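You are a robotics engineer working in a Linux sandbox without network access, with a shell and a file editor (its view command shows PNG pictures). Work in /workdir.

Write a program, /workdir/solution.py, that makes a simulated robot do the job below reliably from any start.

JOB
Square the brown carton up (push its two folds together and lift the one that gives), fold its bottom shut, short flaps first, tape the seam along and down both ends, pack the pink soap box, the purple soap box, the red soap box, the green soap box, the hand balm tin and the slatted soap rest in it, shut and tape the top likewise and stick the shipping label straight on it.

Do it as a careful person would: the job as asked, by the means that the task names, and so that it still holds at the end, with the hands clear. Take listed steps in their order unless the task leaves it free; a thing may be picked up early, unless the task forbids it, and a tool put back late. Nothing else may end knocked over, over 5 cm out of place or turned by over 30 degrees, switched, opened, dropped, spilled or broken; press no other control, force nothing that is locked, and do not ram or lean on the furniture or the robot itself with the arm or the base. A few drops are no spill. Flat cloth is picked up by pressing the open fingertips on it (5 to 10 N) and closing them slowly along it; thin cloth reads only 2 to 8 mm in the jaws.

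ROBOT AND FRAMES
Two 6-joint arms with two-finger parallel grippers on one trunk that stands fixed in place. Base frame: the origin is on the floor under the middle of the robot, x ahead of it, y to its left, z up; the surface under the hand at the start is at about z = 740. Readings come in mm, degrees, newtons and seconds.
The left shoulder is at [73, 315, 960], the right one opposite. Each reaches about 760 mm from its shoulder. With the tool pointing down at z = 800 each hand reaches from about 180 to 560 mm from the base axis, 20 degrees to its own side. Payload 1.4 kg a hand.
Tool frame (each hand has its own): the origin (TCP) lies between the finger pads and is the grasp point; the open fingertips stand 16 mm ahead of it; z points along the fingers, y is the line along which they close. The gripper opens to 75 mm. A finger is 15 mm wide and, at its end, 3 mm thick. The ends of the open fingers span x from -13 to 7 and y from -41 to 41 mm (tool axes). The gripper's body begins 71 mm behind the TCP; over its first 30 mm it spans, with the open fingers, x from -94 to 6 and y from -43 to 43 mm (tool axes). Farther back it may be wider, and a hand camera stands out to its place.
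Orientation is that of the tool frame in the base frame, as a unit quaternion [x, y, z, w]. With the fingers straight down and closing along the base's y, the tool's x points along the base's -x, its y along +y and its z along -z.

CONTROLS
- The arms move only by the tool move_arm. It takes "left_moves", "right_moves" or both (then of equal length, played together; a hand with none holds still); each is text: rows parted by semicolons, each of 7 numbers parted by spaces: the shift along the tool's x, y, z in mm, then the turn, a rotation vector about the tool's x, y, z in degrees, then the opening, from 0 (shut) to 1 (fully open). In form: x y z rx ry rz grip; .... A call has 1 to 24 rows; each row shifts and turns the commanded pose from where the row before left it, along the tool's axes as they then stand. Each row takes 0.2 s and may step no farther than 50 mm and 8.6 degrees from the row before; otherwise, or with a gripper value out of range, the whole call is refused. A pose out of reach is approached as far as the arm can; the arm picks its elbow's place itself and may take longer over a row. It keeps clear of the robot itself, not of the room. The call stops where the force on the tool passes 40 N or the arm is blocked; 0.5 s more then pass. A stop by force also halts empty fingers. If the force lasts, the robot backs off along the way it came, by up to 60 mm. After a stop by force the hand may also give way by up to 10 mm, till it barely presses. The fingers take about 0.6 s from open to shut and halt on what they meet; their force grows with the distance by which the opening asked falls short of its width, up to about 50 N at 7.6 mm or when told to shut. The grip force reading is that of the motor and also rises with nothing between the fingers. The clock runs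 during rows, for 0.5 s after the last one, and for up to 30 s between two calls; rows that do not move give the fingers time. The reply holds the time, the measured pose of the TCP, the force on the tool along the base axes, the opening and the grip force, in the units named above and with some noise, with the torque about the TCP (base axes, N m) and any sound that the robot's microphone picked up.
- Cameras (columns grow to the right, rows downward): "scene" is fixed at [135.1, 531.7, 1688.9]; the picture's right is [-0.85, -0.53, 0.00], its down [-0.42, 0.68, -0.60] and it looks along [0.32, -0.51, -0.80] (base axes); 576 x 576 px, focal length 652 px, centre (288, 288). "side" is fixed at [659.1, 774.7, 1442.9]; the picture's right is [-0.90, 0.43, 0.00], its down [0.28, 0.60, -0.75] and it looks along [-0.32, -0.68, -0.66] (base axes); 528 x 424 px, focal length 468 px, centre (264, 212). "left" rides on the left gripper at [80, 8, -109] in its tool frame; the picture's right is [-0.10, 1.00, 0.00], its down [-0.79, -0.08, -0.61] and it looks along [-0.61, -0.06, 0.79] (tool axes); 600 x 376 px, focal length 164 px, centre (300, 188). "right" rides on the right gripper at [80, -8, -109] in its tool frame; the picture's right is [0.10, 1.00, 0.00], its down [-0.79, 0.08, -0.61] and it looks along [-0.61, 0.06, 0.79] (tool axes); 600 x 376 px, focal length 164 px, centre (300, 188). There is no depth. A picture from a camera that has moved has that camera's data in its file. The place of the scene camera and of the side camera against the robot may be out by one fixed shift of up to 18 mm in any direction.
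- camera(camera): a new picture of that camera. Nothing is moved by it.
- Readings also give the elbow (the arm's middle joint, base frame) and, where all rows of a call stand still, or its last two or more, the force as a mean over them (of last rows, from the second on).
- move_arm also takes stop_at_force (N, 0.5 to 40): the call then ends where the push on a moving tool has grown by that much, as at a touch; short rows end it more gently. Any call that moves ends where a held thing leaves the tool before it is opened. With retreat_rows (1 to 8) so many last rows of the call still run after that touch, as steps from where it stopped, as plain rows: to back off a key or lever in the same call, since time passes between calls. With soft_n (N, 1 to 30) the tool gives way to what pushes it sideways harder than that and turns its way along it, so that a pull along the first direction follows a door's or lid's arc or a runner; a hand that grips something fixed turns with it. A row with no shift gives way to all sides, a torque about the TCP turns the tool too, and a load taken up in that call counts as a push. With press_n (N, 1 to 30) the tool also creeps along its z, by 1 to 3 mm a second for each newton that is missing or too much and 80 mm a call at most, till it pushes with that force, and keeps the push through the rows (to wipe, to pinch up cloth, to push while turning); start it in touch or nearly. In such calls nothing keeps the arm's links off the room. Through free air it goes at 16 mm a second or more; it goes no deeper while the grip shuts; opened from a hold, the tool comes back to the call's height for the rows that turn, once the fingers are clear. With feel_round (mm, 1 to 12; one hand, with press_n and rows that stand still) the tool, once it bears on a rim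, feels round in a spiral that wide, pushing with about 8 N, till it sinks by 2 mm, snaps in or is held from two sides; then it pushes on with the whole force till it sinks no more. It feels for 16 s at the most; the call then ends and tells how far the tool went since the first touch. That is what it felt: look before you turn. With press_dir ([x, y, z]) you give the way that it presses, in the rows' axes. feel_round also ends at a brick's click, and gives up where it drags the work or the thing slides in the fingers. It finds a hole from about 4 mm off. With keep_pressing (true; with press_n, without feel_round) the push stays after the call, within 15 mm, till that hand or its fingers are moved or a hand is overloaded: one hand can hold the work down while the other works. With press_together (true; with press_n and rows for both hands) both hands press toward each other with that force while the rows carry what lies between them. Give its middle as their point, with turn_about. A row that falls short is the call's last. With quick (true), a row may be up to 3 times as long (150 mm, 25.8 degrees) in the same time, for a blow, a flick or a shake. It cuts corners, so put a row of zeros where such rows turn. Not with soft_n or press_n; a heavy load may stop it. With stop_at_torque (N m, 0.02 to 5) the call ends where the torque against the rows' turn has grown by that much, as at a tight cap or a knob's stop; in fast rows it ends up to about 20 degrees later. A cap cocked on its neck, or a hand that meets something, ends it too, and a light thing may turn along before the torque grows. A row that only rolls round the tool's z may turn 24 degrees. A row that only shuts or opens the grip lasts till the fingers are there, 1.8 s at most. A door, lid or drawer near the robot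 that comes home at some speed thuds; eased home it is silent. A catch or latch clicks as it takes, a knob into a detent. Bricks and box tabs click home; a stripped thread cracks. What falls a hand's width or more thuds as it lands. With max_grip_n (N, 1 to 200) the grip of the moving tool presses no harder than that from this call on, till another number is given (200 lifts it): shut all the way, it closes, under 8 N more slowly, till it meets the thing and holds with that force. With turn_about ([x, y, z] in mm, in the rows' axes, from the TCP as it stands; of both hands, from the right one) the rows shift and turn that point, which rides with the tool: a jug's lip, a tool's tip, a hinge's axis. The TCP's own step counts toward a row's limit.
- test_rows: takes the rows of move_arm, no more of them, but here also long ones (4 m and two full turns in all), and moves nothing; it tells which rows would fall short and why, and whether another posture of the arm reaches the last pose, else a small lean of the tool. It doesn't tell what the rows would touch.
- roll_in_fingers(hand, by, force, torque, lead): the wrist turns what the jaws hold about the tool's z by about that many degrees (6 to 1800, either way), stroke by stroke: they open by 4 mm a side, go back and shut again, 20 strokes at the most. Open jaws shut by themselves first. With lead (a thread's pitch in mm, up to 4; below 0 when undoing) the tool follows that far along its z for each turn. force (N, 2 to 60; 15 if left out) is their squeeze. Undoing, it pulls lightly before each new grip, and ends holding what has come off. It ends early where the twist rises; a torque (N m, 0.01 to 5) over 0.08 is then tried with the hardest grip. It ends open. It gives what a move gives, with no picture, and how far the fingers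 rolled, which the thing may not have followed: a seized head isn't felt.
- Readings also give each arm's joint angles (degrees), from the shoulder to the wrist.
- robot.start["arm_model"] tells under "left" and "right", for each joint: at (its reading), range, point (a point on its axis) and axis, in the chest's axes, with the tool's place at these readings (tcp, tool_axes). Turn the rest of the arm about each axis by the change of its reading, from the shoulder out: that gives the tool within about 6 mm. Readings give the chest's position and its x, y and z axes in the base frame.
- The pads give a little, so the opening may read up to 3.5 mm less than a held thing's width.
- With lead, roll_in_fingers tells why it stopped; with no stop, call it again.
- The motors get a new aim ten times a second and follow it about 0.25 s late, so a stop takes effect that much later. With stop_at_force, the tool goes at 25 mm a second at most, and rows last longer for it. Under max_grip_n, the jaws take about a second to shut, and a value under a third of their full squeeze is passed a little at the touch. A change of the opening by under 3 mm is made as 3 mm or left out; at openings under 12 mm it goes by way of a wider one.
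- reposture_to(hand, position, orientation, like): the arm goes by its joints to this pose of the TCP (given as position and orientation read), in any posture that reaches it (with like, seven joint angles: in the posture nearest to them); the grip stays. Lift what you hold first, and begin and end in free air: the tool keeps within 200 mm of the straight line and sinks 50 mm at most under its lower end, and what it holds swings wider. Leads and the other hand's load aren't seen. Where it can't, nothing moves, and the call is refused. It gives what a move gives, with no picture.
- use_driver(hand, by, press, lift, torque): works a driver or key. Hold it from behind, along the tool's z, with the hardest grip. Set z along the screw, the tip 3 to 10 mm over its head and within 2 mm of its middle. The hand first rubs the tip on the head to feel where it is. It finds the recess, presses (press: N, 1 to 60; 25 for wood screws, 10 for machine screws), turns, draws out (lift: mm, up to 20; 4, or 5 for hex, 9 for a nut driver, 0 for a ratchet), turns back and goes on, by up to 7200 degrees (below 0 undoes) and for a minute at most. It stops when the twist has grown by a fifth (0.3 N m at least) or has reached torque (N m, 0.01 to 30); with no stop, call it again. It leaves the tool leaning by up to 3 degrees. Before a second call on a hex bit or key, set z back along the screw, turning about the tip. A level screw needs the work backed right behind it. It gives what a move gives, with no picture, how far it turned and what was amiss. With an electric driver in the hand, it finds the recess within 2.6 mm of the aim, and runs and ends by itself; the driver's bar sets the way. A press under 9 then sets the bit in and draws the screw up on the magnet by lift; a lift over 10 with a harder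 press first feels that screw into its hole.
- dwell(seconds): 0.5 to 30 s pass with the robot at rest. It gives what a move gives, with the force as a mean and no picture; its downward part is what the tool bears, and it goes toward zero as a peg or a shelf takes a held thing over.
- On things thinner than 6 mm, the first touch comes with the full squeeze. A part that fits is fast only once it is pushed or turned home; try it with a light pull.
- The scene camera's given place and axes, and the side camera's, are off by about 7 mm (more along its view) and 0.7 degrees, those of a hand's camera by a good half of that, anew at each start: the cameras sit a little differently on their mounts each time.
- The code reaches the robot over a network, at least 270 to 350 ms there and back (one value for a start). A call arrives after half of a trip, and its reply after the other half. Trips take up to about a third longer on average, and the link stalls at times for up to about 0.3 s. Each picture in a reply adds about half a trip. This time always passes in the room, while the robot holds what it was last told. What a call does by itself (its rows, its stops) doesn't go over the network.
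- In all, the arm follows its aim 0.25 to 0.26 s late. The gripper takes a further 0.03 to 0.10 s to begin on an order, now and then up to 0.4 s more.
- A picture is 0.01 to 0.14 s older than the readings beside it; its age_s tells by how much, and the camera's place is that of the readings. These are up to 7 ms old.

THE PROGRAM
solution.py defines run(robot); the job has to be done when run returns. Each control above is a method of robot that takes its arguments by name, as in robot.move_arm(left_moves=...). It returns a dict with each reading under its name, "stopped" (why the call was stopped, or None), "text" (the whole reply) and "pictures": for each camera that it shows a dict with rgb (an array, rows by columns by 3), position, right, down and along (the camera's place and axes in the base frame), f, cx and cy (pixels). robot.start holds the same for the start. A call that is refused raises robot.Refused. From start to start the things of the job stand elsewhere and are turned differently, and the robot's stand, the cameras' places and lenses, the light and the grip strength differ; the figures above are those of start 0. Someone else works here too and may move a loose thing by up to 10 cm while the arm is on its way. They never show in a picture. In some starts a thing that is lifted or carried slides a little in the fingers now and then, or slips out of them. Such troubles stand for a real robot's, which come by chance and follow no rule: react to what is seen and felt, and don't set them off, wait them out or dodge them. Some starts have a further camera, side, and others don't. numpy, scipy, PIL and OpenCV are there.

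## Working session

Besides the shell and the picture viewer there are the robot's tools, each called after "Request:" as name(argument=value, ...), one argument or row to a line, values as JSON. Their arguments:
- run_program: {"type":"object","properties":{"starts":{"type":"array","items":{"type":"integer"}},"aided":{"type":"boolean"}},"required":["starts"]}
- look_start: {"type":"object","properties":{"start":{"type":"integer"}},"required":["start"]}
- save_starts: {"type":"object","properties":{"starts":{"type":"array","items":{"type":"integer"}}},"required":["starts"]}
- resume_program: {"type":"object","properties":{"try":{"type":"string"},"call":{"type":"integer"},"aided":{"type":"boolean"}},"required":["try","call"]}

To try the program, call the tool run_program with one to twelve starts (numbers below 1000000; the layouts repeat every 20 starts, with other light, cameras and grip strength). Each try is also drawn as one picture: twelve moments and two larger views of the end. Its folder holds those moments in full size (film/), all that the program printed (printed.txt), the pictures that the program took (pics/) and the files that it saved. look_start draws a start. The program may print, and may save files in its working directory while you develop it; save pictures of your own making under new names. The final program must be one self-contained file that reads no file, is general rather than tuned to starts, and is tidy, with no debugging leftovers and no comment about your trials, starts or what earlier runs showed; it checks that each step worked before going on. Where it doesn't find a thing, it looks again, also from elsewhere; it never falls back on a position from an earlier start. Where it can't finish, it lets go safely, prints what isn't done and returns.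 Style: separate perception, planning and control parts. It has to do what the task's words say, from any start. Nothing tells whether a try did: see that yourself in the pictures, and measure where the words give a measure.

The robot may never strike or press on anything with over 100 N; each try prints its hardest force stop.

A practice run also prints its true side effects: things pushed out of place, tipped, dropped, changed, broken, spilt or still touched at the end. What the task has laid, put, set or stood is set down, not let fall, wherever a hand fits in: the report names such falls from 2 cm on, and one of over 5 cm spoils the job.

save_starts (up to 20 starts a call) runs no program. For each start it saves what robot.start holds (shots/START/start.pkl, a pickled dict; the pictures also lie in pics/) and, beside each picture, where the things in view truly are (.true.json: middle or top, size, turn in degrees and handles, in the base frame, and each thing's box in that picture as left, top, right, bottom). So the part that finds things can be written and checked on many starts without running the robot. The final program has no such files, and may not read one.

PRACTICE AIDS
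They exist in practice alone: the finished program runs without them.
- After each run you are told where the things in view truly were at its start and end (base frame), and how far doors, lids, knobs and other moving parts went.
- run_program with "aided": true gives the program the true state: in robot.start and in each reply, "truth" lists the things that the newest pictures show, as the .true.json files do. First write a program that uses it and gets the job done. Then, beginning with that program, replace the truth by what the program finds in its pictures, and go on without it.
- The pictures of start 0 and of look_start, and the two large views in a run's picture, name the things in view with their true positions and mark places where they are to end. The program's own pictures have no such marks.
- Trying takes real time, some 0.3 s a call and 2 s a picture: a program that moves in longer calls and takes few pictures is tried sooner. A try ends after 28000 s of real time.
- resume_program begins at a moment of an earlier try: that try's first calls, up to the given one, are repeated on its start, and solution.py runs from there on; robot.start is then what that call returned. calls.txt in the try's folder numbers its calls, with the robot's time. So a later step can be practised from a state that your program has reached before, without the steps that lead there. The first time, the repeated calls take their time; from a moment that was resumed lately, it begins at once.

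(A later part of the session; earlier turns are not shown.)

```bash
cd /workdir; cat src/d_vision.py src/d_vision2.py src/e_plan.py src/f_control.py
```

```text
# --------------------------------------------------------------------------------------
# Perception: pictures
# --------------------------------------------------------------------------------------
# How stuff looks once the table is made grey: hue and its range, then the limits of saturation and of brightness
LOOKS = {"card": (35, 16, 0.2, 0.72, 0.25, 9), "wood": (32, 16, 0.38, 1.1, 0.1, 0.95),
         "slats": (32, 14, 0.4, 0.9, 0.62, 9), "tape": (34, 12, 0.66, 1.1, 0.3, 9),
         "pink": (345, 22, 0.14, 0.58, 0.5, 9), "red": (0, 18, 0.55, 1.1, 0.25, 9),
         "purple": (268, 30, 0.17, 1.1, 0.2, 9), "green": (130, 40, 0.16, 1.1, 0.2, 9),
         "white": (0, 360, -1, 0.2, 0.95, 9), "dark": (0, 360, -1, 1.1, -1, 0.36),
         "table": (0, 360, -1, 0.12, 0.45, 1.35)}


def likeness(hsv, stuff):
    """From 0 to 1: how much these colours look like the stuff."""
    hue, hue_range, least_sat, most_sat, least_value, most_value = LOOKS[stuff]
    h, s, v = np.moveaxis(hsv, -1, 0)
    room = ((hue_range - np.abs(wrap(h - hue))) / 8, (s - least_sat) / 0.1, (most_sat - s) / 0.1,
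            (v - least_value) / 0.15, (most_value - v) / 0.15)
    return np.clip(functools.reduce(np.minimum, room) + 0.5, 0, 1)


def sample(image, pixels, outside=None):
    grid = pixels.astype(np.float32).reshape(len(pixels), -1, 2)
    border = cv2.BORDER_REPLICATE if outside is None else cv2.BORDER_CONSTANT
    values = cv2.remap(image, grid, None, cv2.INTER_LINEAR, borderMode=border, borderValue=outside or 0)
    return values.reshape(*pixels.shape[:-1], *image.shape[2:])


def camera_pose(picture):
    axes = np.c_[picture["right"], picture["down"], picture["along"]]
    return Pose(picture["position"], Rotation.from_matrix(axes).as_matrix())


class View:
    """A hand camera's picture, with the posture it was taken in and the parts that the robot hides."""

    def __init__(self, picture, arm, opening, other_arm, grey=None):
        self.hand, self.opening, self.other_arm = arm.hand, opening, other_arm
        self.rgb = cv2.GaussianBlur(picture["rgb"], (0, 0), 0.6)
        self.focal, self.centre = picture["f"], vec(picture["cx"], picture["cy"]) - 0.5
        self.joints = joints_for(arm.hand, camera_pose(picture) @ arm.given_mount.inv())
        self.set_arm(arm)
        self.grey = self._table_colour() if grey is None else grey

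    def set_arm(self, arm):
        self.tool = arm.at(self.joints)
        self.camera = self.tool @ arm.mount
        self.hidden = np.zeros(self.rgb.shape[:2], np.uint8)
        parts = [list(itertools.product((-94, 8), (-48, 48), (-62, -125)))]
        for side in (1, -1):
            inner = side * self.opening / 2
            finger = ((7, 4, 17), (-13, 4, 17), (8, 12, -20), (8, 29, -50), (8, 29, -65), (-94, 29, -55))
            parts.append([(x, inner + side * y, z) for x, out, z in finger for y in (0, out)])
        for corners in parts:
            cv2.fillConvexPoly(self.hidden, cv2.convexHull(np.int32(self.project(self.tool.apply(corners)))), 1)
        for *centre, radius in self.other_arm:
            depth = self.depth(vec(*centre))
            if depth > 30:
                size = 1.2 * radius * self.focal * np.linalg.norm(centre - self.camera.p) / depth ** 2
                cv2.circle(self.hidden, tuple(np.int32(self.project(vec(*centre)))), int(min(size, 200)), 1, -1)
        self.hidden = cv2.dilate(self.hidden, np.ones((9, 9), np.uint8))

    def depth(self, points):
        return (points - self.camera.p) @ self.camera.R[:, 2]

    def project(self, points):
        local = (points - self.camera.p) @ self.camera.R
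        return local[..., :2] / np.maximum(local[..., 2:], 1) * self.focal + self.centre

    def rays(self, pixels):
        return np.c_[(pixels - self.centre) / self.focal, np.ones(len(pixels))] @ self.camera.R.T

    def shows(self, pixels):
        return sample(self.hidden, pixels, outside=1) == 0

    def colours(self, pixels=None):
        """Hue, saturation and brightness against the table's, at these pixels or all over."""
        rgb = self.rgb if pixels is None else sample(self.rgb, pixels)
        return cv2.cvtColor((rgb / self.grey).astype(np.float32), cv2.COLOR_RGB2HSV)

    def _table_colour(self):
        """The table is the bluest of what fills much of the view down."""
        spots = np.stack(np.meshgrid(np.arange(300, 560, 4.0), np.arange(-450, 450, 4.0), [TABLE]), -1)[:, :, 0]
        pixels = self.project(spots)
        rgb = sample(self.rgb, pixels)[self.shows(pixels)].astype(float) + 1
        rgb = rgb[rgb.min(axis=1) > 50]
        warmth = rgb[:, :2].sum(axis=1) / rgb[:, 2]
        low, high = np.percentile(warmth, (8, 35))
        return np.median(rgb[(warmth >= low) & (warmth <= high)], axis=0)


# --------------------------------------------------------------------------------------
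# Perception: fitting solids to pictures
# --------------------------------------------------------------------------------------
def rim_points(solid, eye, spacing):
    """Points on a solid's outline as seen from eye, the edges' directions, and ways out of the solid (all local)."""
    half = solid.size / 2
    if solid.drum:
        angles = np.linspace(0, 2 * np.pi, max(8, int(2 * np.pi * half[0] / spacing)), endpoint=False)
        out = np.c_[np.cos(angles), np.sin(angles), 0 * angles]
        near_side = out @ eye > half[0]
        height = np.where(near_side, -1, 1) * np.sign(eye[2]) * half[2]
        return out * half[0] + np.outer(height, Z), np.cross(Z, out), out + np.outer(np.sign(height), Z)
    points, ways, outs = [], [], []
    for a, (j, k) in enumerate(((1, 2), (2, 0), (0, 1))):
        for sj, sk in itertools.product((1, -1), repeat=2):
            if solid.size[a] > 12 and (eye[j] * sj > half[j]) != (eye[k] * sk > half[k]):
                count = max(2, int(solid.size[a] / spacing))
                out = np.zeros((count, 3))
                out[:, j], out[:, k] = sj, sk
                edge = out * half
                edge[:, a] = ((np.arange(count) + 0.5) / count - 0.5) * (solid.size[a] - 4)
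                points.append(edge)
                ways.append(np.tile(np.eye(3)[a], (count, 1)))
                outs.append(out)
    return [np.vstack(part) if part else np.zeros((0, 3)) for part in (points, ways, outs)]


def outline(view, solids, others, spacing=4.0):
    """Where the view should show the solids' borders against other stuff:
    the points, the outward normals in the picture, and the numbers of their solids."""
    parts = []
    for i, solid in enumerate(solids):
        if solid.stuff:
            eye = solid.pose.inv().apply(view.camera.p)
            points, ways, outs = rim_points(solid, eye, spacing * max(100, np.linalg.norm(eye)) / view.focal)
            R = solid.pose.R.T
            parts.append(np.c_[solid.pose.apply(points), ways @ R, outs @ R, np.full(len(points), i)])
    rows = np.vstack(parts)
    if len(rows):
        rows = rows[(view.depth(rows[:, :3]) > 25) & view.shows(view.project(rows[:, :3]))]
    if not len(rows):
        return np.zeros((0, 3)), np.zeros((0, 2)), np.zeros(0, int)
    points, pixels = rows[:, :3], view.project(rows[:, :3])
    normals = (view.project(points + rows[:, 3:6]) - pixels)[:, ::-1] * (1, -1)
    normals *= np.sign(((view.project(points + rows[:, 6:9]) - pixels) * normals).sum(axis=1))[:, None]
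    normals /= np.linalg.norm(normals, axis=1)[:, None] + 1e-9
    everything, owners = Solids(solids + others), rows[:, 9].astype(int)
    stuffs = np.array([solid.stuff or "" for solid in solids + others] + [""])
    beyond = everything.hits(view.camera.p, view.rays(pixels + 1.5 * normals))
    behind = stuffs[np.where(np.isfinite(beyond.min(axis=0)), beyond.argmin(axis=0), -1)]
    before = everything.hits(view.camera.p, points - view.camera.p)
    before[owners, np.arange(len(owners))] = np.inf
    keep = (before.min(axis=0) > 0.985) & (behind != stuffs[owners])
    return points[keep], normals[keep], owners[keep]


def match_edges(view, pixels, normals, stuffs, reach):
    """How far along each normal the stuff truly ends, and how plainly (0 to 1)."""
    steps = np.arange(-reach - 2, reach + 2.01, 0.5)
    line = pixels[:, None] + steps[None, :, None] * normals[:, None]
    lab = cv2.cvtColor(sample(view.rgb, line).astype(np.float32) / 255, cv2.COLOR_RGB2Lab) * (0.6, 1, 1)
    change = np.linalg.norm(lab[:, 5:-3] - lab[:, 3:-5], axis=2) * view.shows(line[:, 4:-4])
    hsv, like = view.colours(line), np.zeros(line.shape[:2])
    for stuff in set(stuffs):
        like[stuffs == stuff] = likeness(hsv[stuffs == stuff], stuff)
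    inside, outside = np.maximum(like[:, :-8], like[:, 2:-6]), like[:, 8:]
    steps, rows = steps[4:-4], np.arange(len(pixels))
    merit = change * (0.1 + inside) * (1.3 - outside) * np.exp(-0.5 * (steps / reach) ** 2)
    best = np.clip(merit.argmax(axis=1), 1, len(steps) - 2)
    for _ in range(2):
        rise = np.sign(change[rows, best + 1] - change[rows, best - 1]).astype(int)
        best = np.clip(best + rise * (change[rows, best + rise] > change[rows, best]), 1, len(steps) - 2)
    a, b, c = (change[rows, best + i] for i in (-1, 0, 1))
    between = np.clip(0.5 * (a - c) / np.minimum(a - 2 * b + c, -1e-6), -1, 1)
    return steps[best] + 0.5 * between, np.clip(b / 4, 0, 1) * np.clip(0.2 + inside[rows, best], 0, 1)


def twists(poses, moved):
    """The small motions (turn in radians, shift at the origin) that take poses to moved."""
    turn = Rotation.from_matrix([b.R @ a.R.T for a, b in zip(poses, moved)]).as_rotvec()
    shift = np.array([b.p - a.p for a, b in zip(poses, moved)])
    return np.c_[turn, shift - np.cross(turn, [a.p for a in poses])]


class Fit:
    """Adjusts a model's numbers till its outline lies on the views' edges.
    model(numbers) gives the views' camera poses and the solids; spread says how far each number may be off."""

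    EDGE_NOISE = 2.0  # pixels, as neighbouring points err alike
    CAMERA_PLAY = vec(0.002, 0.002, 0.002, 0.6, 0.6, 0.6)  # radians and mm

    def __init__(self, views, model, usual, spread, others, reaches, start=None, play=1.0):
        self.views, self.model, self.others = views, model, others
        usual, spread = np.array(usual, float), np.array(spread, float)
        count = len(usual)
        scale = np.r_[spread, np.tile(self.CAMERA_PLAY * play, len(views))]
        off = np.zeros(len(scale))
        off[:count] = 0 if start is None else (start - usual) / spread
        cameras, solids = model(usual + spread * off[:count])
        poses = cameras + [solid.pose for solid in solids]
        motions = []
        for change in np.diag(spread) * 0.01:
            cameras, solids = model(usual + spread * off[:count] + change)
            motions.append(twists(poses, cameras + [solid.pose for solid in solids]) * 100)
        self.motions = np.stack(motions, axis=2)
        for reach in reaches:
            slopes, misses, plain = self._measure(off * scale, count, reach, scale)
            step = np.zeros(len(off))
            for softness in (reach / 2, reach / 3, reach / 4, reach / 5):
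                weights = plain / (1 + ((misses - slopes @ step) / max(softness, 0.6)) ** 2) / self.EDGE_NOISE ** 2
                normal = slopes.T @ (slopes * weights[:, None]) + np.eye(len(off))
                step = np.linalg.solve(normal, slopes.T @ (weights * misses) - off)
            off += step
        self.numbers = usual + spread * off[:count]
        self.doubt = spread * np.sqrt(np.diag(np.linalg.inv(normal))[:count])
        self.agrees = (np.abs(misses - slopes @ step) < 1.2) & (plain > 0.5)
        self.share = self.agrees.sum() / max(len(self.agrees), 15)

    def _measure(self, values, count, reach, scale):
        cameras, solids = self.model(values[:count])
        stuffs = np.array([solid.stuff or "" for solid in solids])
        slopes, misses, plain, self.marks = [np.zeros((0, len(values)))], [[]], [[]], []
        for i, (view, camera) in enumerate(zip(self.views, cameras)):
            own = slice(count + 6 * i, count + 6 * i + 6)
            kept, view.camera = view.camera, Pose(camera.p + values[own][3:],
                                                  from_rotvec(np.degrees(values[own][:3])) @ camera.R)
            points, normals, owners = outline(view, solids, self.others)
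            if len(points):
                pixels = view.project(points)
                miss, how = match_edges(view, pixels, normals, stuffs[owners], reach)
                across = np.c_[normals * view.focal, -((pixels - view.centre) * normals).sum(axis=1)]
                pull = across @ view.camera.R.T / view.depth(points)[:, None]
                slope = np.zeros((len(points), len(values)))
                motion = self.motions[len(cameras) + owners] - self.motions[i]
                slope[:, :count] = np.einsum("ni,nik->nk", np.c_[np.cross(points, pull), pull], motion)
                slope[:, own] = -np.c_[np.cross(points - view.camera.p, pull), pull] * scale[own]
                slopes.append(slope)
                misses.append(miss)
                plain.append(how)
                self.marks.append((i, pixels, owners))
            view.camera = kept
        return np.vstack(slopes), np.concatenate(misses), np.concatenate(plain)


def nudged(pose, numbers):
    """The pose shifted by (x, y) and turned about the upright by the third number."""
    return Pose(pose.p + (*numbers[:2], 0), rot(Z, numbers[2]) @ pose.R)


def search(views, shape, guess, span, turns, step, others=()):
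    """Tries a shape at places round the guess. Gives the best pose, and by how much its stuff lies
    more inside its outline than outside (0 to 1)."""
    line = np.arange(-span, span + 0.1, step)
    shifts = np.stack(np.meshgrid(line, line, [0.0]), axis=-1).reshape(-1, 3)
    scores, counts = np.zeros((2, len(turns), len(shifts)))
    stuffs = np.array([solid.stuff or "" for solid in shape(guess)])
    for view in views:
        hsv = view.colours()
        maps = {stuff: np.where(view.hidden, np.nan, cv2.GaussianBlur(likeness(hsv, stuff), (0, 0), 1)).astype(np.float32)
                for stuff in set(stuffs) - {""}}
        mask, view.hidden = view.hidden, np.zeros_like(view.hidden)
        for i, turn in enumerate(turns):
            points, normals, owners = outline(view, shape(nudged(guess, (0, 0, turn))), list(others), 2.5 * step)
            for stuff, like in maps.items():
                own = stuffs[owners] == stuff
                if own.any():
                    pixels = view.project(points[own] + shifts[:, None])
                    aside = normals[own] * np.maximum(0.8 * step * view.focal / view.depth(points[own]), 1.5)[:, None]
                    contrast = sample(like, pixels - aside, np.nan) - sample(like, pixels + aside, np.nan)
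                    scores[i] += np.nansum(contrast, axis=1)
                    counts[i] += 0.35 * own.sum() + 0.65 * np.isfinite(contrast).sum(axis=1)
        view.hidden = mask
    scores /= np.maximum(counts, 6)
    i, j = np.unravel_index(scores.argmax(), scores.shape)
    return nudged(guess, (*shifts[j, :2], turns[i])), scores[i, j]


# --------------------------------------------------------------------------------------
# Perception: finding the things and the arms' errors
# --------------------------------------------------------------------------------------
FINE = (5, 3, 2, 2)


def calibrate(arms, views, poses, others, reaches):
    """Fits the arms' errors and the things' places to all views at once, and sets the views right."""
    count = len(Arm.SPREAD)

    def unpack(numbers):
        fitted = {hand: Arm(hand, arms[hand].given_mount, numbers[i * count:(i + 1) * count])
                  for i, hand in enumerate(HANDS)}
        return fitted, dict(zip(poses, map(nudged, poses.values(), numbers[2 * count:].reshape(-1, 3))))

    def model(numbers):
        fitted, places = unpack(numbers)
        return ([fitted[view.hand].at(view.joints) @ fitted[view.hand].mount for view in views],
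                [solid for name, place in places.items() for solid in SHAPES[name](place)])

    spread = np.r_[Arm.SPREAD, Arm.SPREAD, np.tile((40, 40, 8), len(poses))]
    start = np.r_[arms["left"].errors, arms["right"].errors, np.zeros(3 * len(poses))]
    fit = Fit(views, model, 0 * spread, spread, others, reaches, start)
    arms, poses = unpack(fit.numbers)
    for view in views:
        view.set_arm(arms[view.hand])
    return arms, poses, fit


def settle(views, shape, guess, others, reaches=FINE, more=(), more_spread=()):
    """Fits shape(pose, *more numbers) to the views from a near guess. Gives the pose and the fit."""
    cameras = [view.camera for view in views]
    fit = Fit(views, lambda numbers: (cameras, shape(nudged(guess, numbers), *numbers[3:])),
              (0, 0, 0, *more), (25, 25, 12, *more_spread), others, reaches)
    return nudged(guess, fit.numbers), fit


def nearest_views(views, point, count):
    def cost(view):
        seen = view.depth(point) > 50 and view.shows(view.project(point)[None])[0]
        ray = point - view.camera.p
        return np.linalg.norm(ray) ** 2 / max(-ray[2], 1) + (0 if seen else 1e4)

    return sorted(views, key=cost)[:count]


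def find(views, shape, guess, span, turns, others, step=4.0):
    """Searches for a shape and fits it. Gives the pose and how well it agrees (0 to 1)."""
    pose, contrast = search(views, shape, guess, span, list(turns), step)
    pose, fit = settle(views, shape, pose, others)
    return pose, min(fit.share, 2 * contrast)


def table_edge(views):
    """How far ahead the table begins."""
    xs, ys = np.arange(100, 400, 2.0), np.arange(-500, 500, 10.0)
    spots = np.stack(np.meshgrid(xs, ys, [TABLE], indexing="ij"), -1)[:, :, 0]
    table, seen = np.zeros((2, len(xs)))
    for view in views:
        pixels = view.project(spots)
        shown = view.shows(pixels) & (view.depth(spots) > 50)
        table += (likeness(view.colours(pixels), "table") * shown).sum(axis=1)
        seen += shown.sum(axis=1)
    return xs, table / np.maximum(seen, 1)


# --------------------------------------------------------------------------------------
# Planning
# --------------------------------------------------------------------------------------
def route(arm, start, goal, opening, obstacles, other_arm, held=(), room_wanted=22.0):
    """Poses from start to goal that keep the arm and what it holds (balls in the tool frame) clear,
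    and by how many mm the best way found falls short of that."""

    def gap(q):
        pose = arm.at(q)
        balls = np.vstack([arm_balls(arm.hand, pose, opening), placed(pose, held)])
        return min(obstacles.gap(balls), ball_gap(balls, other_arm) - 15)

    q0, q1 = arm.joints(start), arm.joints(goal)
    if q0 is None or q1 is None:
        return [goal], 0.0
    gap0, gap1 = gap(q0), gap(q1)
    chance = np.random.default_rng(0)
    best, least = None, np.inf
    for trial in range(400):
        spread = vec(12, 14, 14, 14, 8, 8) * min(1.8, 0.4 + trial / 40)
        parts = np.sort(chance.uniform(0, 1, 0 if trial == 0 else 1 if trial < 80 else 2))
        vias = [np.clip(q0 + (q1 - q0) * t + chance.normal(size=6) * spread, JOINT_LOW + 5, JOINT_HIGH - 5)
                for t in parts]
        knots = [q0, *vias, q1]
        way = np.vstack([np.linspace(a, b, int(np.abs((b - a) * (1.5, 1.5, 1, 1, 1, 0.7)).max() / 6) + 2)[1:]
                         for a, b in zip(knots, knots[1:])])
        short = 0.0
        for i in chance.permutation(len(way)):
            wanted = min(room_wanted, gap0 - 1 + 4 * (i + 1), gap1 - 1 + 4 * (len(way) - 1 - i))
            short = max(short, wanted - gap(way[i]))
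            if short >= least:
                break
        if short < least:
            best, least = way, short
        if least == 0:
            break
    return [arm.at(q) for q in best[:-1]] + [goal], least


def parked(hand):
    return tip_pose(vec(290, 350 * SIDE[hand], 1010), rot(Y, -12) @ DOWN)


def survey_poses(hand):
    """Views of the table from postures unlike enough to show all of an arm's errors."""
    postures = ((-24, -8, 100, 68, 0, -24), (-9, -9, 133, 22, 21, 42), (-3, 42, 75, 75, -43, 2),
                (-1, 7, 123, 79, -39, -81), (-57, -27, 160, -10, 6, -64), (-53, 22, 97, 68, 40, -37),
                (-61, 14, 110, 65, 25, 105))
    mirror = vec(SIDE[hand], 1, 1, 1, SIDE[hand], SIDE[hand])
    return [arm_chain(hand, mirror * posture)[0] for posture in postures]


# --------------------------------------------------------------------------------------
# Control: the arms
# --------------------------------------------------------------------------------------
class Trouble(Exception):
    """A step didn't work."""


class Arms:
    """Moves the hands through true poses in the base frame and keeps their readings."""

    def __init__(self, robot):
        self.robot = robot
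        self.reading = robot.start
        self.heard = []
        self.told = {hand: self.read_pose(hand) for hand in HANDS}
        self.opening = {hand: min(self.width(hand), FULL_OPENING) for hand in HANDS}
        self.model = {hand: Arm(hand, self.told[hand].inv() @ camera_pose(robot.start["pictures"][hand]))
                      for hand in HANDS}

    def read_pose(self, hand):
        turn = Rotation.from_quat(self.reading[hand + "_orientation"])
        return Pose(self.reading[hand + "_position"], turn.as_matrix())

    def pose(self, hand):
        return self.model[hand].true(self.read_pose(hand))

    def aim(self, hand):
        return self.model[hand].true(self.told[hand])

    def tip(self, hand):
        return self.pose(hand)(0, 0, FINGERTIP)

    def force(self, hand):
        return vec(*self.reading[hand + "_ft_force"])

    def width(self, hand):
        return self.reading[hand + "_gripper_width"]

    def balls(self, hand):
        return arm_balls(hand, self.pose(hand), self.width(hand))

    def move(self, ways, openings=None, step=40.0, turn=8.0, **options):
        """Leads each hand through its pose or list of poses, in time with the other. False if it was stopped."""
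        ways = {hand: [self.model[hand].to_read(pose) for pose in ([way] if isinstance(way, Pose) else way)]
                for hand, way in ways.items()}
        self.opening.update(openings or {})
        rows = {hand: [] for hand in ways}
        last = dict(self.told)
        for goals in zip(*ways.values()):
            legs = [(hand, last[hand], goal) for hand, goal in zip(ways, goals)]
            count = max(max(np.linalg.norm(b.p - a.p) / step, np.linalg.norm(rotvec(a.R.T @ b.R)) / turn)
                        for _, a, b in legs)
            count = max(1, math.ceil(count - 1e-6))
            for hand, a, b in legs:
                rows[hand] += [a.toward(b, (i + 1) / count) for i in range(count)]
                last[hand] = b
        for first in range(0, len(next(iter(rows.values()))), 24):
            moves = {hand + "_moves": self._rows(hand, rows[hand][first:first + 24]) for hand in ways}
            self._take(self.robot.move_arm(**moves, **options))
            if self.reading["stopped"] or "out of reach" in self.reading["text"]:
                self.resync(*ways)
                return False
        return True

    def go(self, hand, way, opening=None, **options):
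        return self.move({hand: way}, None if opening is None else {hand: opening}, **options)

    def grip(self, hand, opening, **options):
        self.opening[hand] = opening
        self._take(self.robot.move_arm(**{hand + "_moves": self._rows(hand, [self.told[hand]])}, **options))
        return self.width(hand)

    def dwell(self, seconds):
        self._take(self.robot.dwell(seconds=seconds))

    def resync(self, *hands):
        """Takes where the hands are for what they were told: true after a stop and in free air."""
        for hand in hands:
            self.told[hand] = self.read_pose(hand)

    def picture(self, hand):
        return self.robot.camera(camera=hand)["pictures"][hand]

    def _take(self, reading):
        self.reading = reading
        for line in reading["text"].splitlines():
            if line.startswith("heard:"):
                self.heard += [sound.strip() for sound in line[6:].split(",")]

    def _rows(self, hand, poses):
        rows = []
        for pose in poses:
            leg = self.told[hand].inv() @ pose
            numbers = (*leg.p, *rotvec(leg.R), self.opening[hand] / FULL_OPENING)
            rows.append(" ".join(f"{number:.4f}" for number in numbers))
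            self.told[hand] = pose
        return ";".join(rows)
```

```bash
cd /workdir; cat src/y_dev.py; cat dev/tv.py tmp/t1.py tmp/exp_survey.py; cat lg sh; cat dry.py
```

```text
import pickle, time, traceback
np.set_printoptions(precision=1,suppress=True,linewidth=250)
LOG=None
def log(*a):
    global LOG
    if LOG is None: LOG=open('log.txt','w')
    print(*a,file=LOG,flush=True)
class DevArms(Arms):
    n=0; verbose=True; truth=None; npic=0
    def __init__(s,robot):
        super().__init__(robot); s.truth={t['name']:t for t in robot.start.get('truth',[])}; s.all=dict(s.truth)
    def _take(s,r):
        s.reading=r; s.n+=1
        with open('rec.pkl','ab') as f: pickle.dump(dict(n=s.n,aim={h:(s.aim[h].p,s.aim[h].R) for h in HANDS},**{k:v for k,v in r.items() if k not in('pictures','truth')}),f)
        extra=[l for l in r['text'].split('\n') if not l.startswith(('time_s','left_','right_','chest','stops so far','left joints','right joints'))]
        if s.verbose:
            for h in s.moved: s.show(h)
        if extra: log(f'   TEXT[{s.n}]',[e[:200] for e in extra])
    moved=HANDS
    def show(s,h,tag=''):
        P=s.pose(h); A=s.aim[h]
        log(f"[{s.n}]{tag} {h[0]} t={s.reading['time_s']} p={P.p} e={P.p-A.p} r={rotvec(P.R@A.R.T)} F={s.force(h)} w={s.width(h)}")
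    def move(s,ways,*a,**k):
        s.moved=list(ways)
        for h,w in ways.items():
            for P in ([w] if isinstance(w,Pose) else w):
                if joint_margin(h,P)<0: log('   !!UNREACHABLE',h,P.p,joints_for(h,P))
        return super().move(ways,*a,**k)
    def dwell(s,t): s.moved=HANDS; super().dwell(t)
    def picture(s,c,name=None):
        r=s.robot.camera(camera=c); s.n+=1; s.npic+=1
        s.truth={t['name']:t for t in r.get('truth',[])}; s.all.update(s.truth)
        name=name or f'p{s.n:03d}_{c}'
        pickle.dump(dict(r,state={k:v for k,v in s.reading.items() if k not in('pictures','truth')}),open(name+'.pkl','wb'))
        return r['pictures'][c]
    def see(s,name=None,c='scene'):
        s.picture(c,name); T=s.truth
        log(f'   [{s.n}] carton',name or '',' '.join((''.join(w[0] for w in k[13:].split()).upper() or 'pose')+'='+str(round(v['now']) if 'now' in v else (v.get('centre'),v.get('yaw'),v.get('tilt'))) for k,v in sorted(T.items()) if 'carton' in k and 'inside' not in k))
    def carton(s,name=None,c='scene',more=()):
        """true carton pose (x: bottom->top, y: to left wall, z: to back wall) and a compact log"""
        s.picture(c,name); T=dict(s.truth)
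        for k in more: s.picture(k,name and name+k[:2]); T.update(s.truth)
        A=[];B=[]
        W={'front':(0,-81.7),'back':(0,81.7),'left':(111.7,0),'right':(-111.7,0)}
        for w,(y,z) in W.items():
            t=T.get('brown carton' if w=='front' else f'brown carton {w} wall')
            if t: A.append((0,y,z)); B.append(t['centre'])
            for e,k in (('bottom',-1),('top',1)):
                t=T.get(f'brown carton {w} {e} flap')
                if t: A.append((k*(46.5 if y else 50.5),y,z)); B.append(t['pivot'])
        A=np.array(A,float);B=np.array(B,float); C=None; txt=''
        if len(A)>=3:
            R=Rotation.align_vectors(B-B.mean(0),A-A.mean(0))[0].as_matrix(); C=Pose(B.mean(0)-R@A.mean(0),R)
            txt=f"p={C.p} yaw={wrap(heading(R[:,1])-90):.1f} th={heading((-R[2,0],R[2,2]))and np.degrees(np.arctan2(-R[2,0],R[2,2])):.0f} roll={np.degrees(np.arcsin(R[2,1])):.0f} res={np.abs(C.apply(A)-B).max():.0f}"
        s.flaps={''.join(w[0] for w in k[13:].split()).upper():v['now'] for k,v in sorted(T.items()) if 'carton' in k and 'now' in v}
        log(f'   [{s.n}] carton',name or '',txt,' '.join(f'{k}={v:.0f}' for k,v in s.flaps.items() if abs(v)>=1 and k not in('BW','RW')))
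        return C
exec(open('/workdir/base.py').read())
from tools import grid,crop
def true_poses(T):
    o={}
    for n in GOODS:
        if n in T: t=T[n]; o[n]=upright((*t['centre'][:2],t['foot_top_z'][0]),t['yaw']+(0 if 'rest' in n else 90))
    for n,k in(('goods board','order board'),('tool board','packing tool board')):
        if k in T: o[n]=upright((*T[k]['centre'][:2],740),T[k]['yaw']+90)
    if 'shipping label' in T: t=T['shipping label']; o['feeder']=upright(t['centre'],t['yaw']+90)
    if 'red tape gun' in T: t=T['red tape gun']; o['gun']=upright(t['handles'][0],t['yaw'])
    if 'brown carton' in T: t=T['brown carton']; o['carton']=upright((*t['centre'][:2],740),t['yaw']+90)
    return o
def load_survey(d):
    S=pickle.load(open(d+'/survey.pkl','rb'))
    class R: start=S['start']
    a=Arms(R); views=[]; T={t['name']:t for t in S['start']['truth']}; grey={}
    for h,r,st in S['views']:
        a.reading=st; v=View(r['pictures'][h],a.model[h],a.width(h),a.balls(other(h)),grey.get(h)); grey[h]=v.grey; views.append(v); T.update({t['name']:t for t in r['truth']})
    return a,views,true_poses(T),S
def draw(v,solids,others=[],col=(0,255,0),im=None,s=1):
    if im is None:
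        im=v.rgb.copy(); im[cv2.Canny(v.hidden*255,1,1)>0]=(255,255,0); im=cv2.resize(im,None,fx=s,fy=s,interpolation=cv2.INTER_CUBIC)
    P,N,I=outline(v,solids,others)
    for u in v.project(P): cv2.circle(im,tuple(np.int32(((u+.5)*s-.5)*16)),12,col,-1,cv2.LINE_AA,4)
    return im
def err(a,b,per=360): return np.r_[a.p[:2]-b.p[:2],wrap(a.yaw-b.yaw,per)]
def calibrated(d):
    a,V,T,S=load_survey(d); E,F=pickle.load(open('/workdir/tmp/cal1.pkl','rb'))[d]
    for h in HANDS: a.model[h]=Arm(h,a.model[h].given_mount,E[h])
    for v in V: v.set_arm(a.model[v.hand])
    return a,V,T,{n:Pose(*P) for n,P in F.items()}
def top(v,F,z,xr,yr,s=2):
    xs=np.arange(xr[0],xr[1],1/s); ys=np.arange(yr[1],yr[0],-1/s); P=F.apply(np.stack(np.meshgrid(xs,ys,[z]),-1)[:,:,0])
    im=cv2.remap(v.rgb,v.project(P).astype(np.float32),None,cv2.INTER_CUBIC)
    for x in range(int(np.ceil(xr[0]/20))*20,xr[1],20):
        for y in range(int(np.ceil(yr[0]/20))*20,yr[1],20): cv2.circle(im,(int((x-xr[0])*s),int((yr[1]-y)*s)),1+2*(x%100==0 and y%100==0),(0,255,255),-1)
    return im
exec(open('/workdir/dev/tv.py').read())
ims=[]; out={}
for d in sorted(glob.glob('runs/063_*')):
    a,V,T,S=load_survey(d); t0=time.time(); o=[]; room=Room(); oth=room.without('table')
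    P,sc=search(V[:1],lying_carton,upright((370,50,740),0),160,list(range(-20,21,4)),8)
    arms,F,fit=calibrate(a.model,V[:1],{'carton':P},oth,(24,16,10,6))
    arms,F,fit=calibrate(arms,V,F,oth,(24,16,10,6,4,3,2)); room.put('carton',F['carton'])
    def go(n,g,sp,tu,step,k=4,per=180):
        P,q=find(nearest_views(V,g.p,k),SHAPES[n],g,sp,tu,room.without('table',n),step); room.put(n,P); o.append(f"{n[:4]} {err(P,T[n],per if 'tin' not in n else .01)} {q:.2f}" if n in T else n)
    go('tool board',upright((440,-380,740),0),180,range(-30,31,3),6)
    go('goods board',upright((420,350,740),0),190,range(-90,90,3),6)
    B=room.poses['tool board']
    go('feeder',B.shifted(Z*86),160,range(-9,10,3),4)
    go('gun',B@Pose((-90,60,40)),120,range(-9,10,3),4)
    B=room.poses['goods board']
    for n in GOODS: go(n,B.shifted(Z*11),160,range(-90,90,10) if 'tin' not in n else [0],4)
    print(d[9:],*o,round(time.time()-t0,1))
    out[d]=({h:arms[h].errors for h in HANDS},{n:(P.p,P.R) for n,P in room.poses.items()})
pickle.dump(out,open('tmp/cal1.pkl','wb'))
import pickle
def run(robot):
    a=Arms(robot); room=Room(); room.solids['all']=[Solid(Pose((450,0,795)),(700,1400,90)),Solid(Pose((700,0,900),rot(Y,32)),(100,900,500))]
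    def travel(h,P,o=None):
        way,s=route(a.model[h],a.aim(h),P,75,room.obstacles(),a.balls(other(h)))
        ok=a.go(h,way,o,step=48,turn=8.5)
        if s or not ok: print('short',s,ok)
    out=dict(start={k:v for k,v in robot.start.items()},views=[])
    travel('left',parked('left'))
    for h in ('right','left'):
        for P in survey_poses(h):
            travel(h,P,0); r=robot.camera(camera=h); out['views'].append((h,r,a.reading))
        travel(h,parked(h))
    pickle.dump(out,open('survey.pkl','wb'))
#!/bin/bash
d=$(ls -d /workdir/runs/* | tail -1); [ -n "$1" ] && d=$(ls -d /workdir/runs/$(printf %03d $1)_*)
echo $d; sed 's/ q=[^]]*]//; s/  */ /g' $d/log.txt | cut -c1-240
#!/usr/bin/env python3
import sys,glob
sys.path.insert(0,'/workdir')
from tools import *
n=int(sorted(glob.glob('/workdir/runs/*'))[-1].split('/')[-1][:3])
a=sys.argv[1:]
kw=dict(x.split('=') for x in a if '=' in x); names=[x for x in a if '=' not in x]
sheet(int(kw.get('run',n)),names,int(kw.get('c',4)),float(kw.get('s',.8)),box=eval(kw['box']) if 'box' in kw else None)
"""dry run of solution.py: python3 dry.py RUN [CALL]  (perfect arms, no contacts)"""
import sys,os,pickle,glob,numpy as np
sys.path.insert(0,'/workdir')
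from scipy.spatial.transform import Rotation as Rot
import tools
def recs(run):
    F=open(glob.glob(f'/workdir/runs/{int(run):03d}_*')[0]+'/rec.pkl','rb'); o=[]
    while True:
        try: o.append(pickle.load(F))
        except EOFError: return o
class Fake:
    class Refused(Exception): pass
    def __init__(s,st): s.start=dict({k:v for k,v in st.items() if k not in('n','aim')},text='',stopped=None); s.r=dict(s.start); s.trace=[]
    def move_arm(s,left_moves=None,right_moves=None,**k):
        r=dict(s.r); rows={}
        for h,m in(('left',left_moves),('right',right_moves)):
            if m: rows[h]=[np.array(x.split(),float) for x in m.split(';')]
        for i in range(len(next(iter(rows.values())))):
            for h in rows:
                v=rows[h][i]; R=Rot.from_quat(r[h+'_orientation'])
                r[h+'_position']=r[h+'_position']+R.apply(v[:3]); r[h+'_orientation']=(R*Rot.from_rotvec(np.radians(v[3:6]))).as_quat(); r[h+'_gripper_width']=v[6]*75
            r['time_s']=round(r['time_s']+.2,1); s.trace.append(dict(r))
        s.r=r; return r
    def dwell(s,seconds): return s.r
    def camera(s,camera): return {'pictures':{camera:None}}
if __name__=='__main__':
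    if sys.argv[1][0]=='s': st=tools.load(int(sys.argv[1][1:]))
    else: R=recs(sys.argv[1]); st=R[-1] if len(sys.argv)<3 else [r for r in R if r['n']<=int(sys.argv[2])][-1]
    os.makedirs('/workdir/tmp/dry',exist_ok=True); os.chdir('/workdir/tmp/dry')
    G={}; exec(open('/workdir/solution.py').read(),G); f=Fake(st); G['run'](f)
    for l in open('log.txt'):
        if not l.startswith(('[','   TEXT')) and 'carton' not in l: print(l.rstrip())
    gaps=[];mm=[]
    for r in f.trace:
        P={h:G['Pose'](r[h+'_position'],Rot.from_quat(r[h+'_orientation']).as_matrix()) for h in('left','right')}
        B={h:G['arm_balls'](h,P[h],r[h+'_gripper_width']) for h in P}
        gaps.append((round(G['ball_gap'](B['left'],B['right'])),r['time_s'])); mm.append((round(min(G['joint_margin'](h,P[h]) for h in P)),r['time_s']))
    print('min arm gap',min(gaps),'min joint margin',min(mm),'time',r['time_s'])
```

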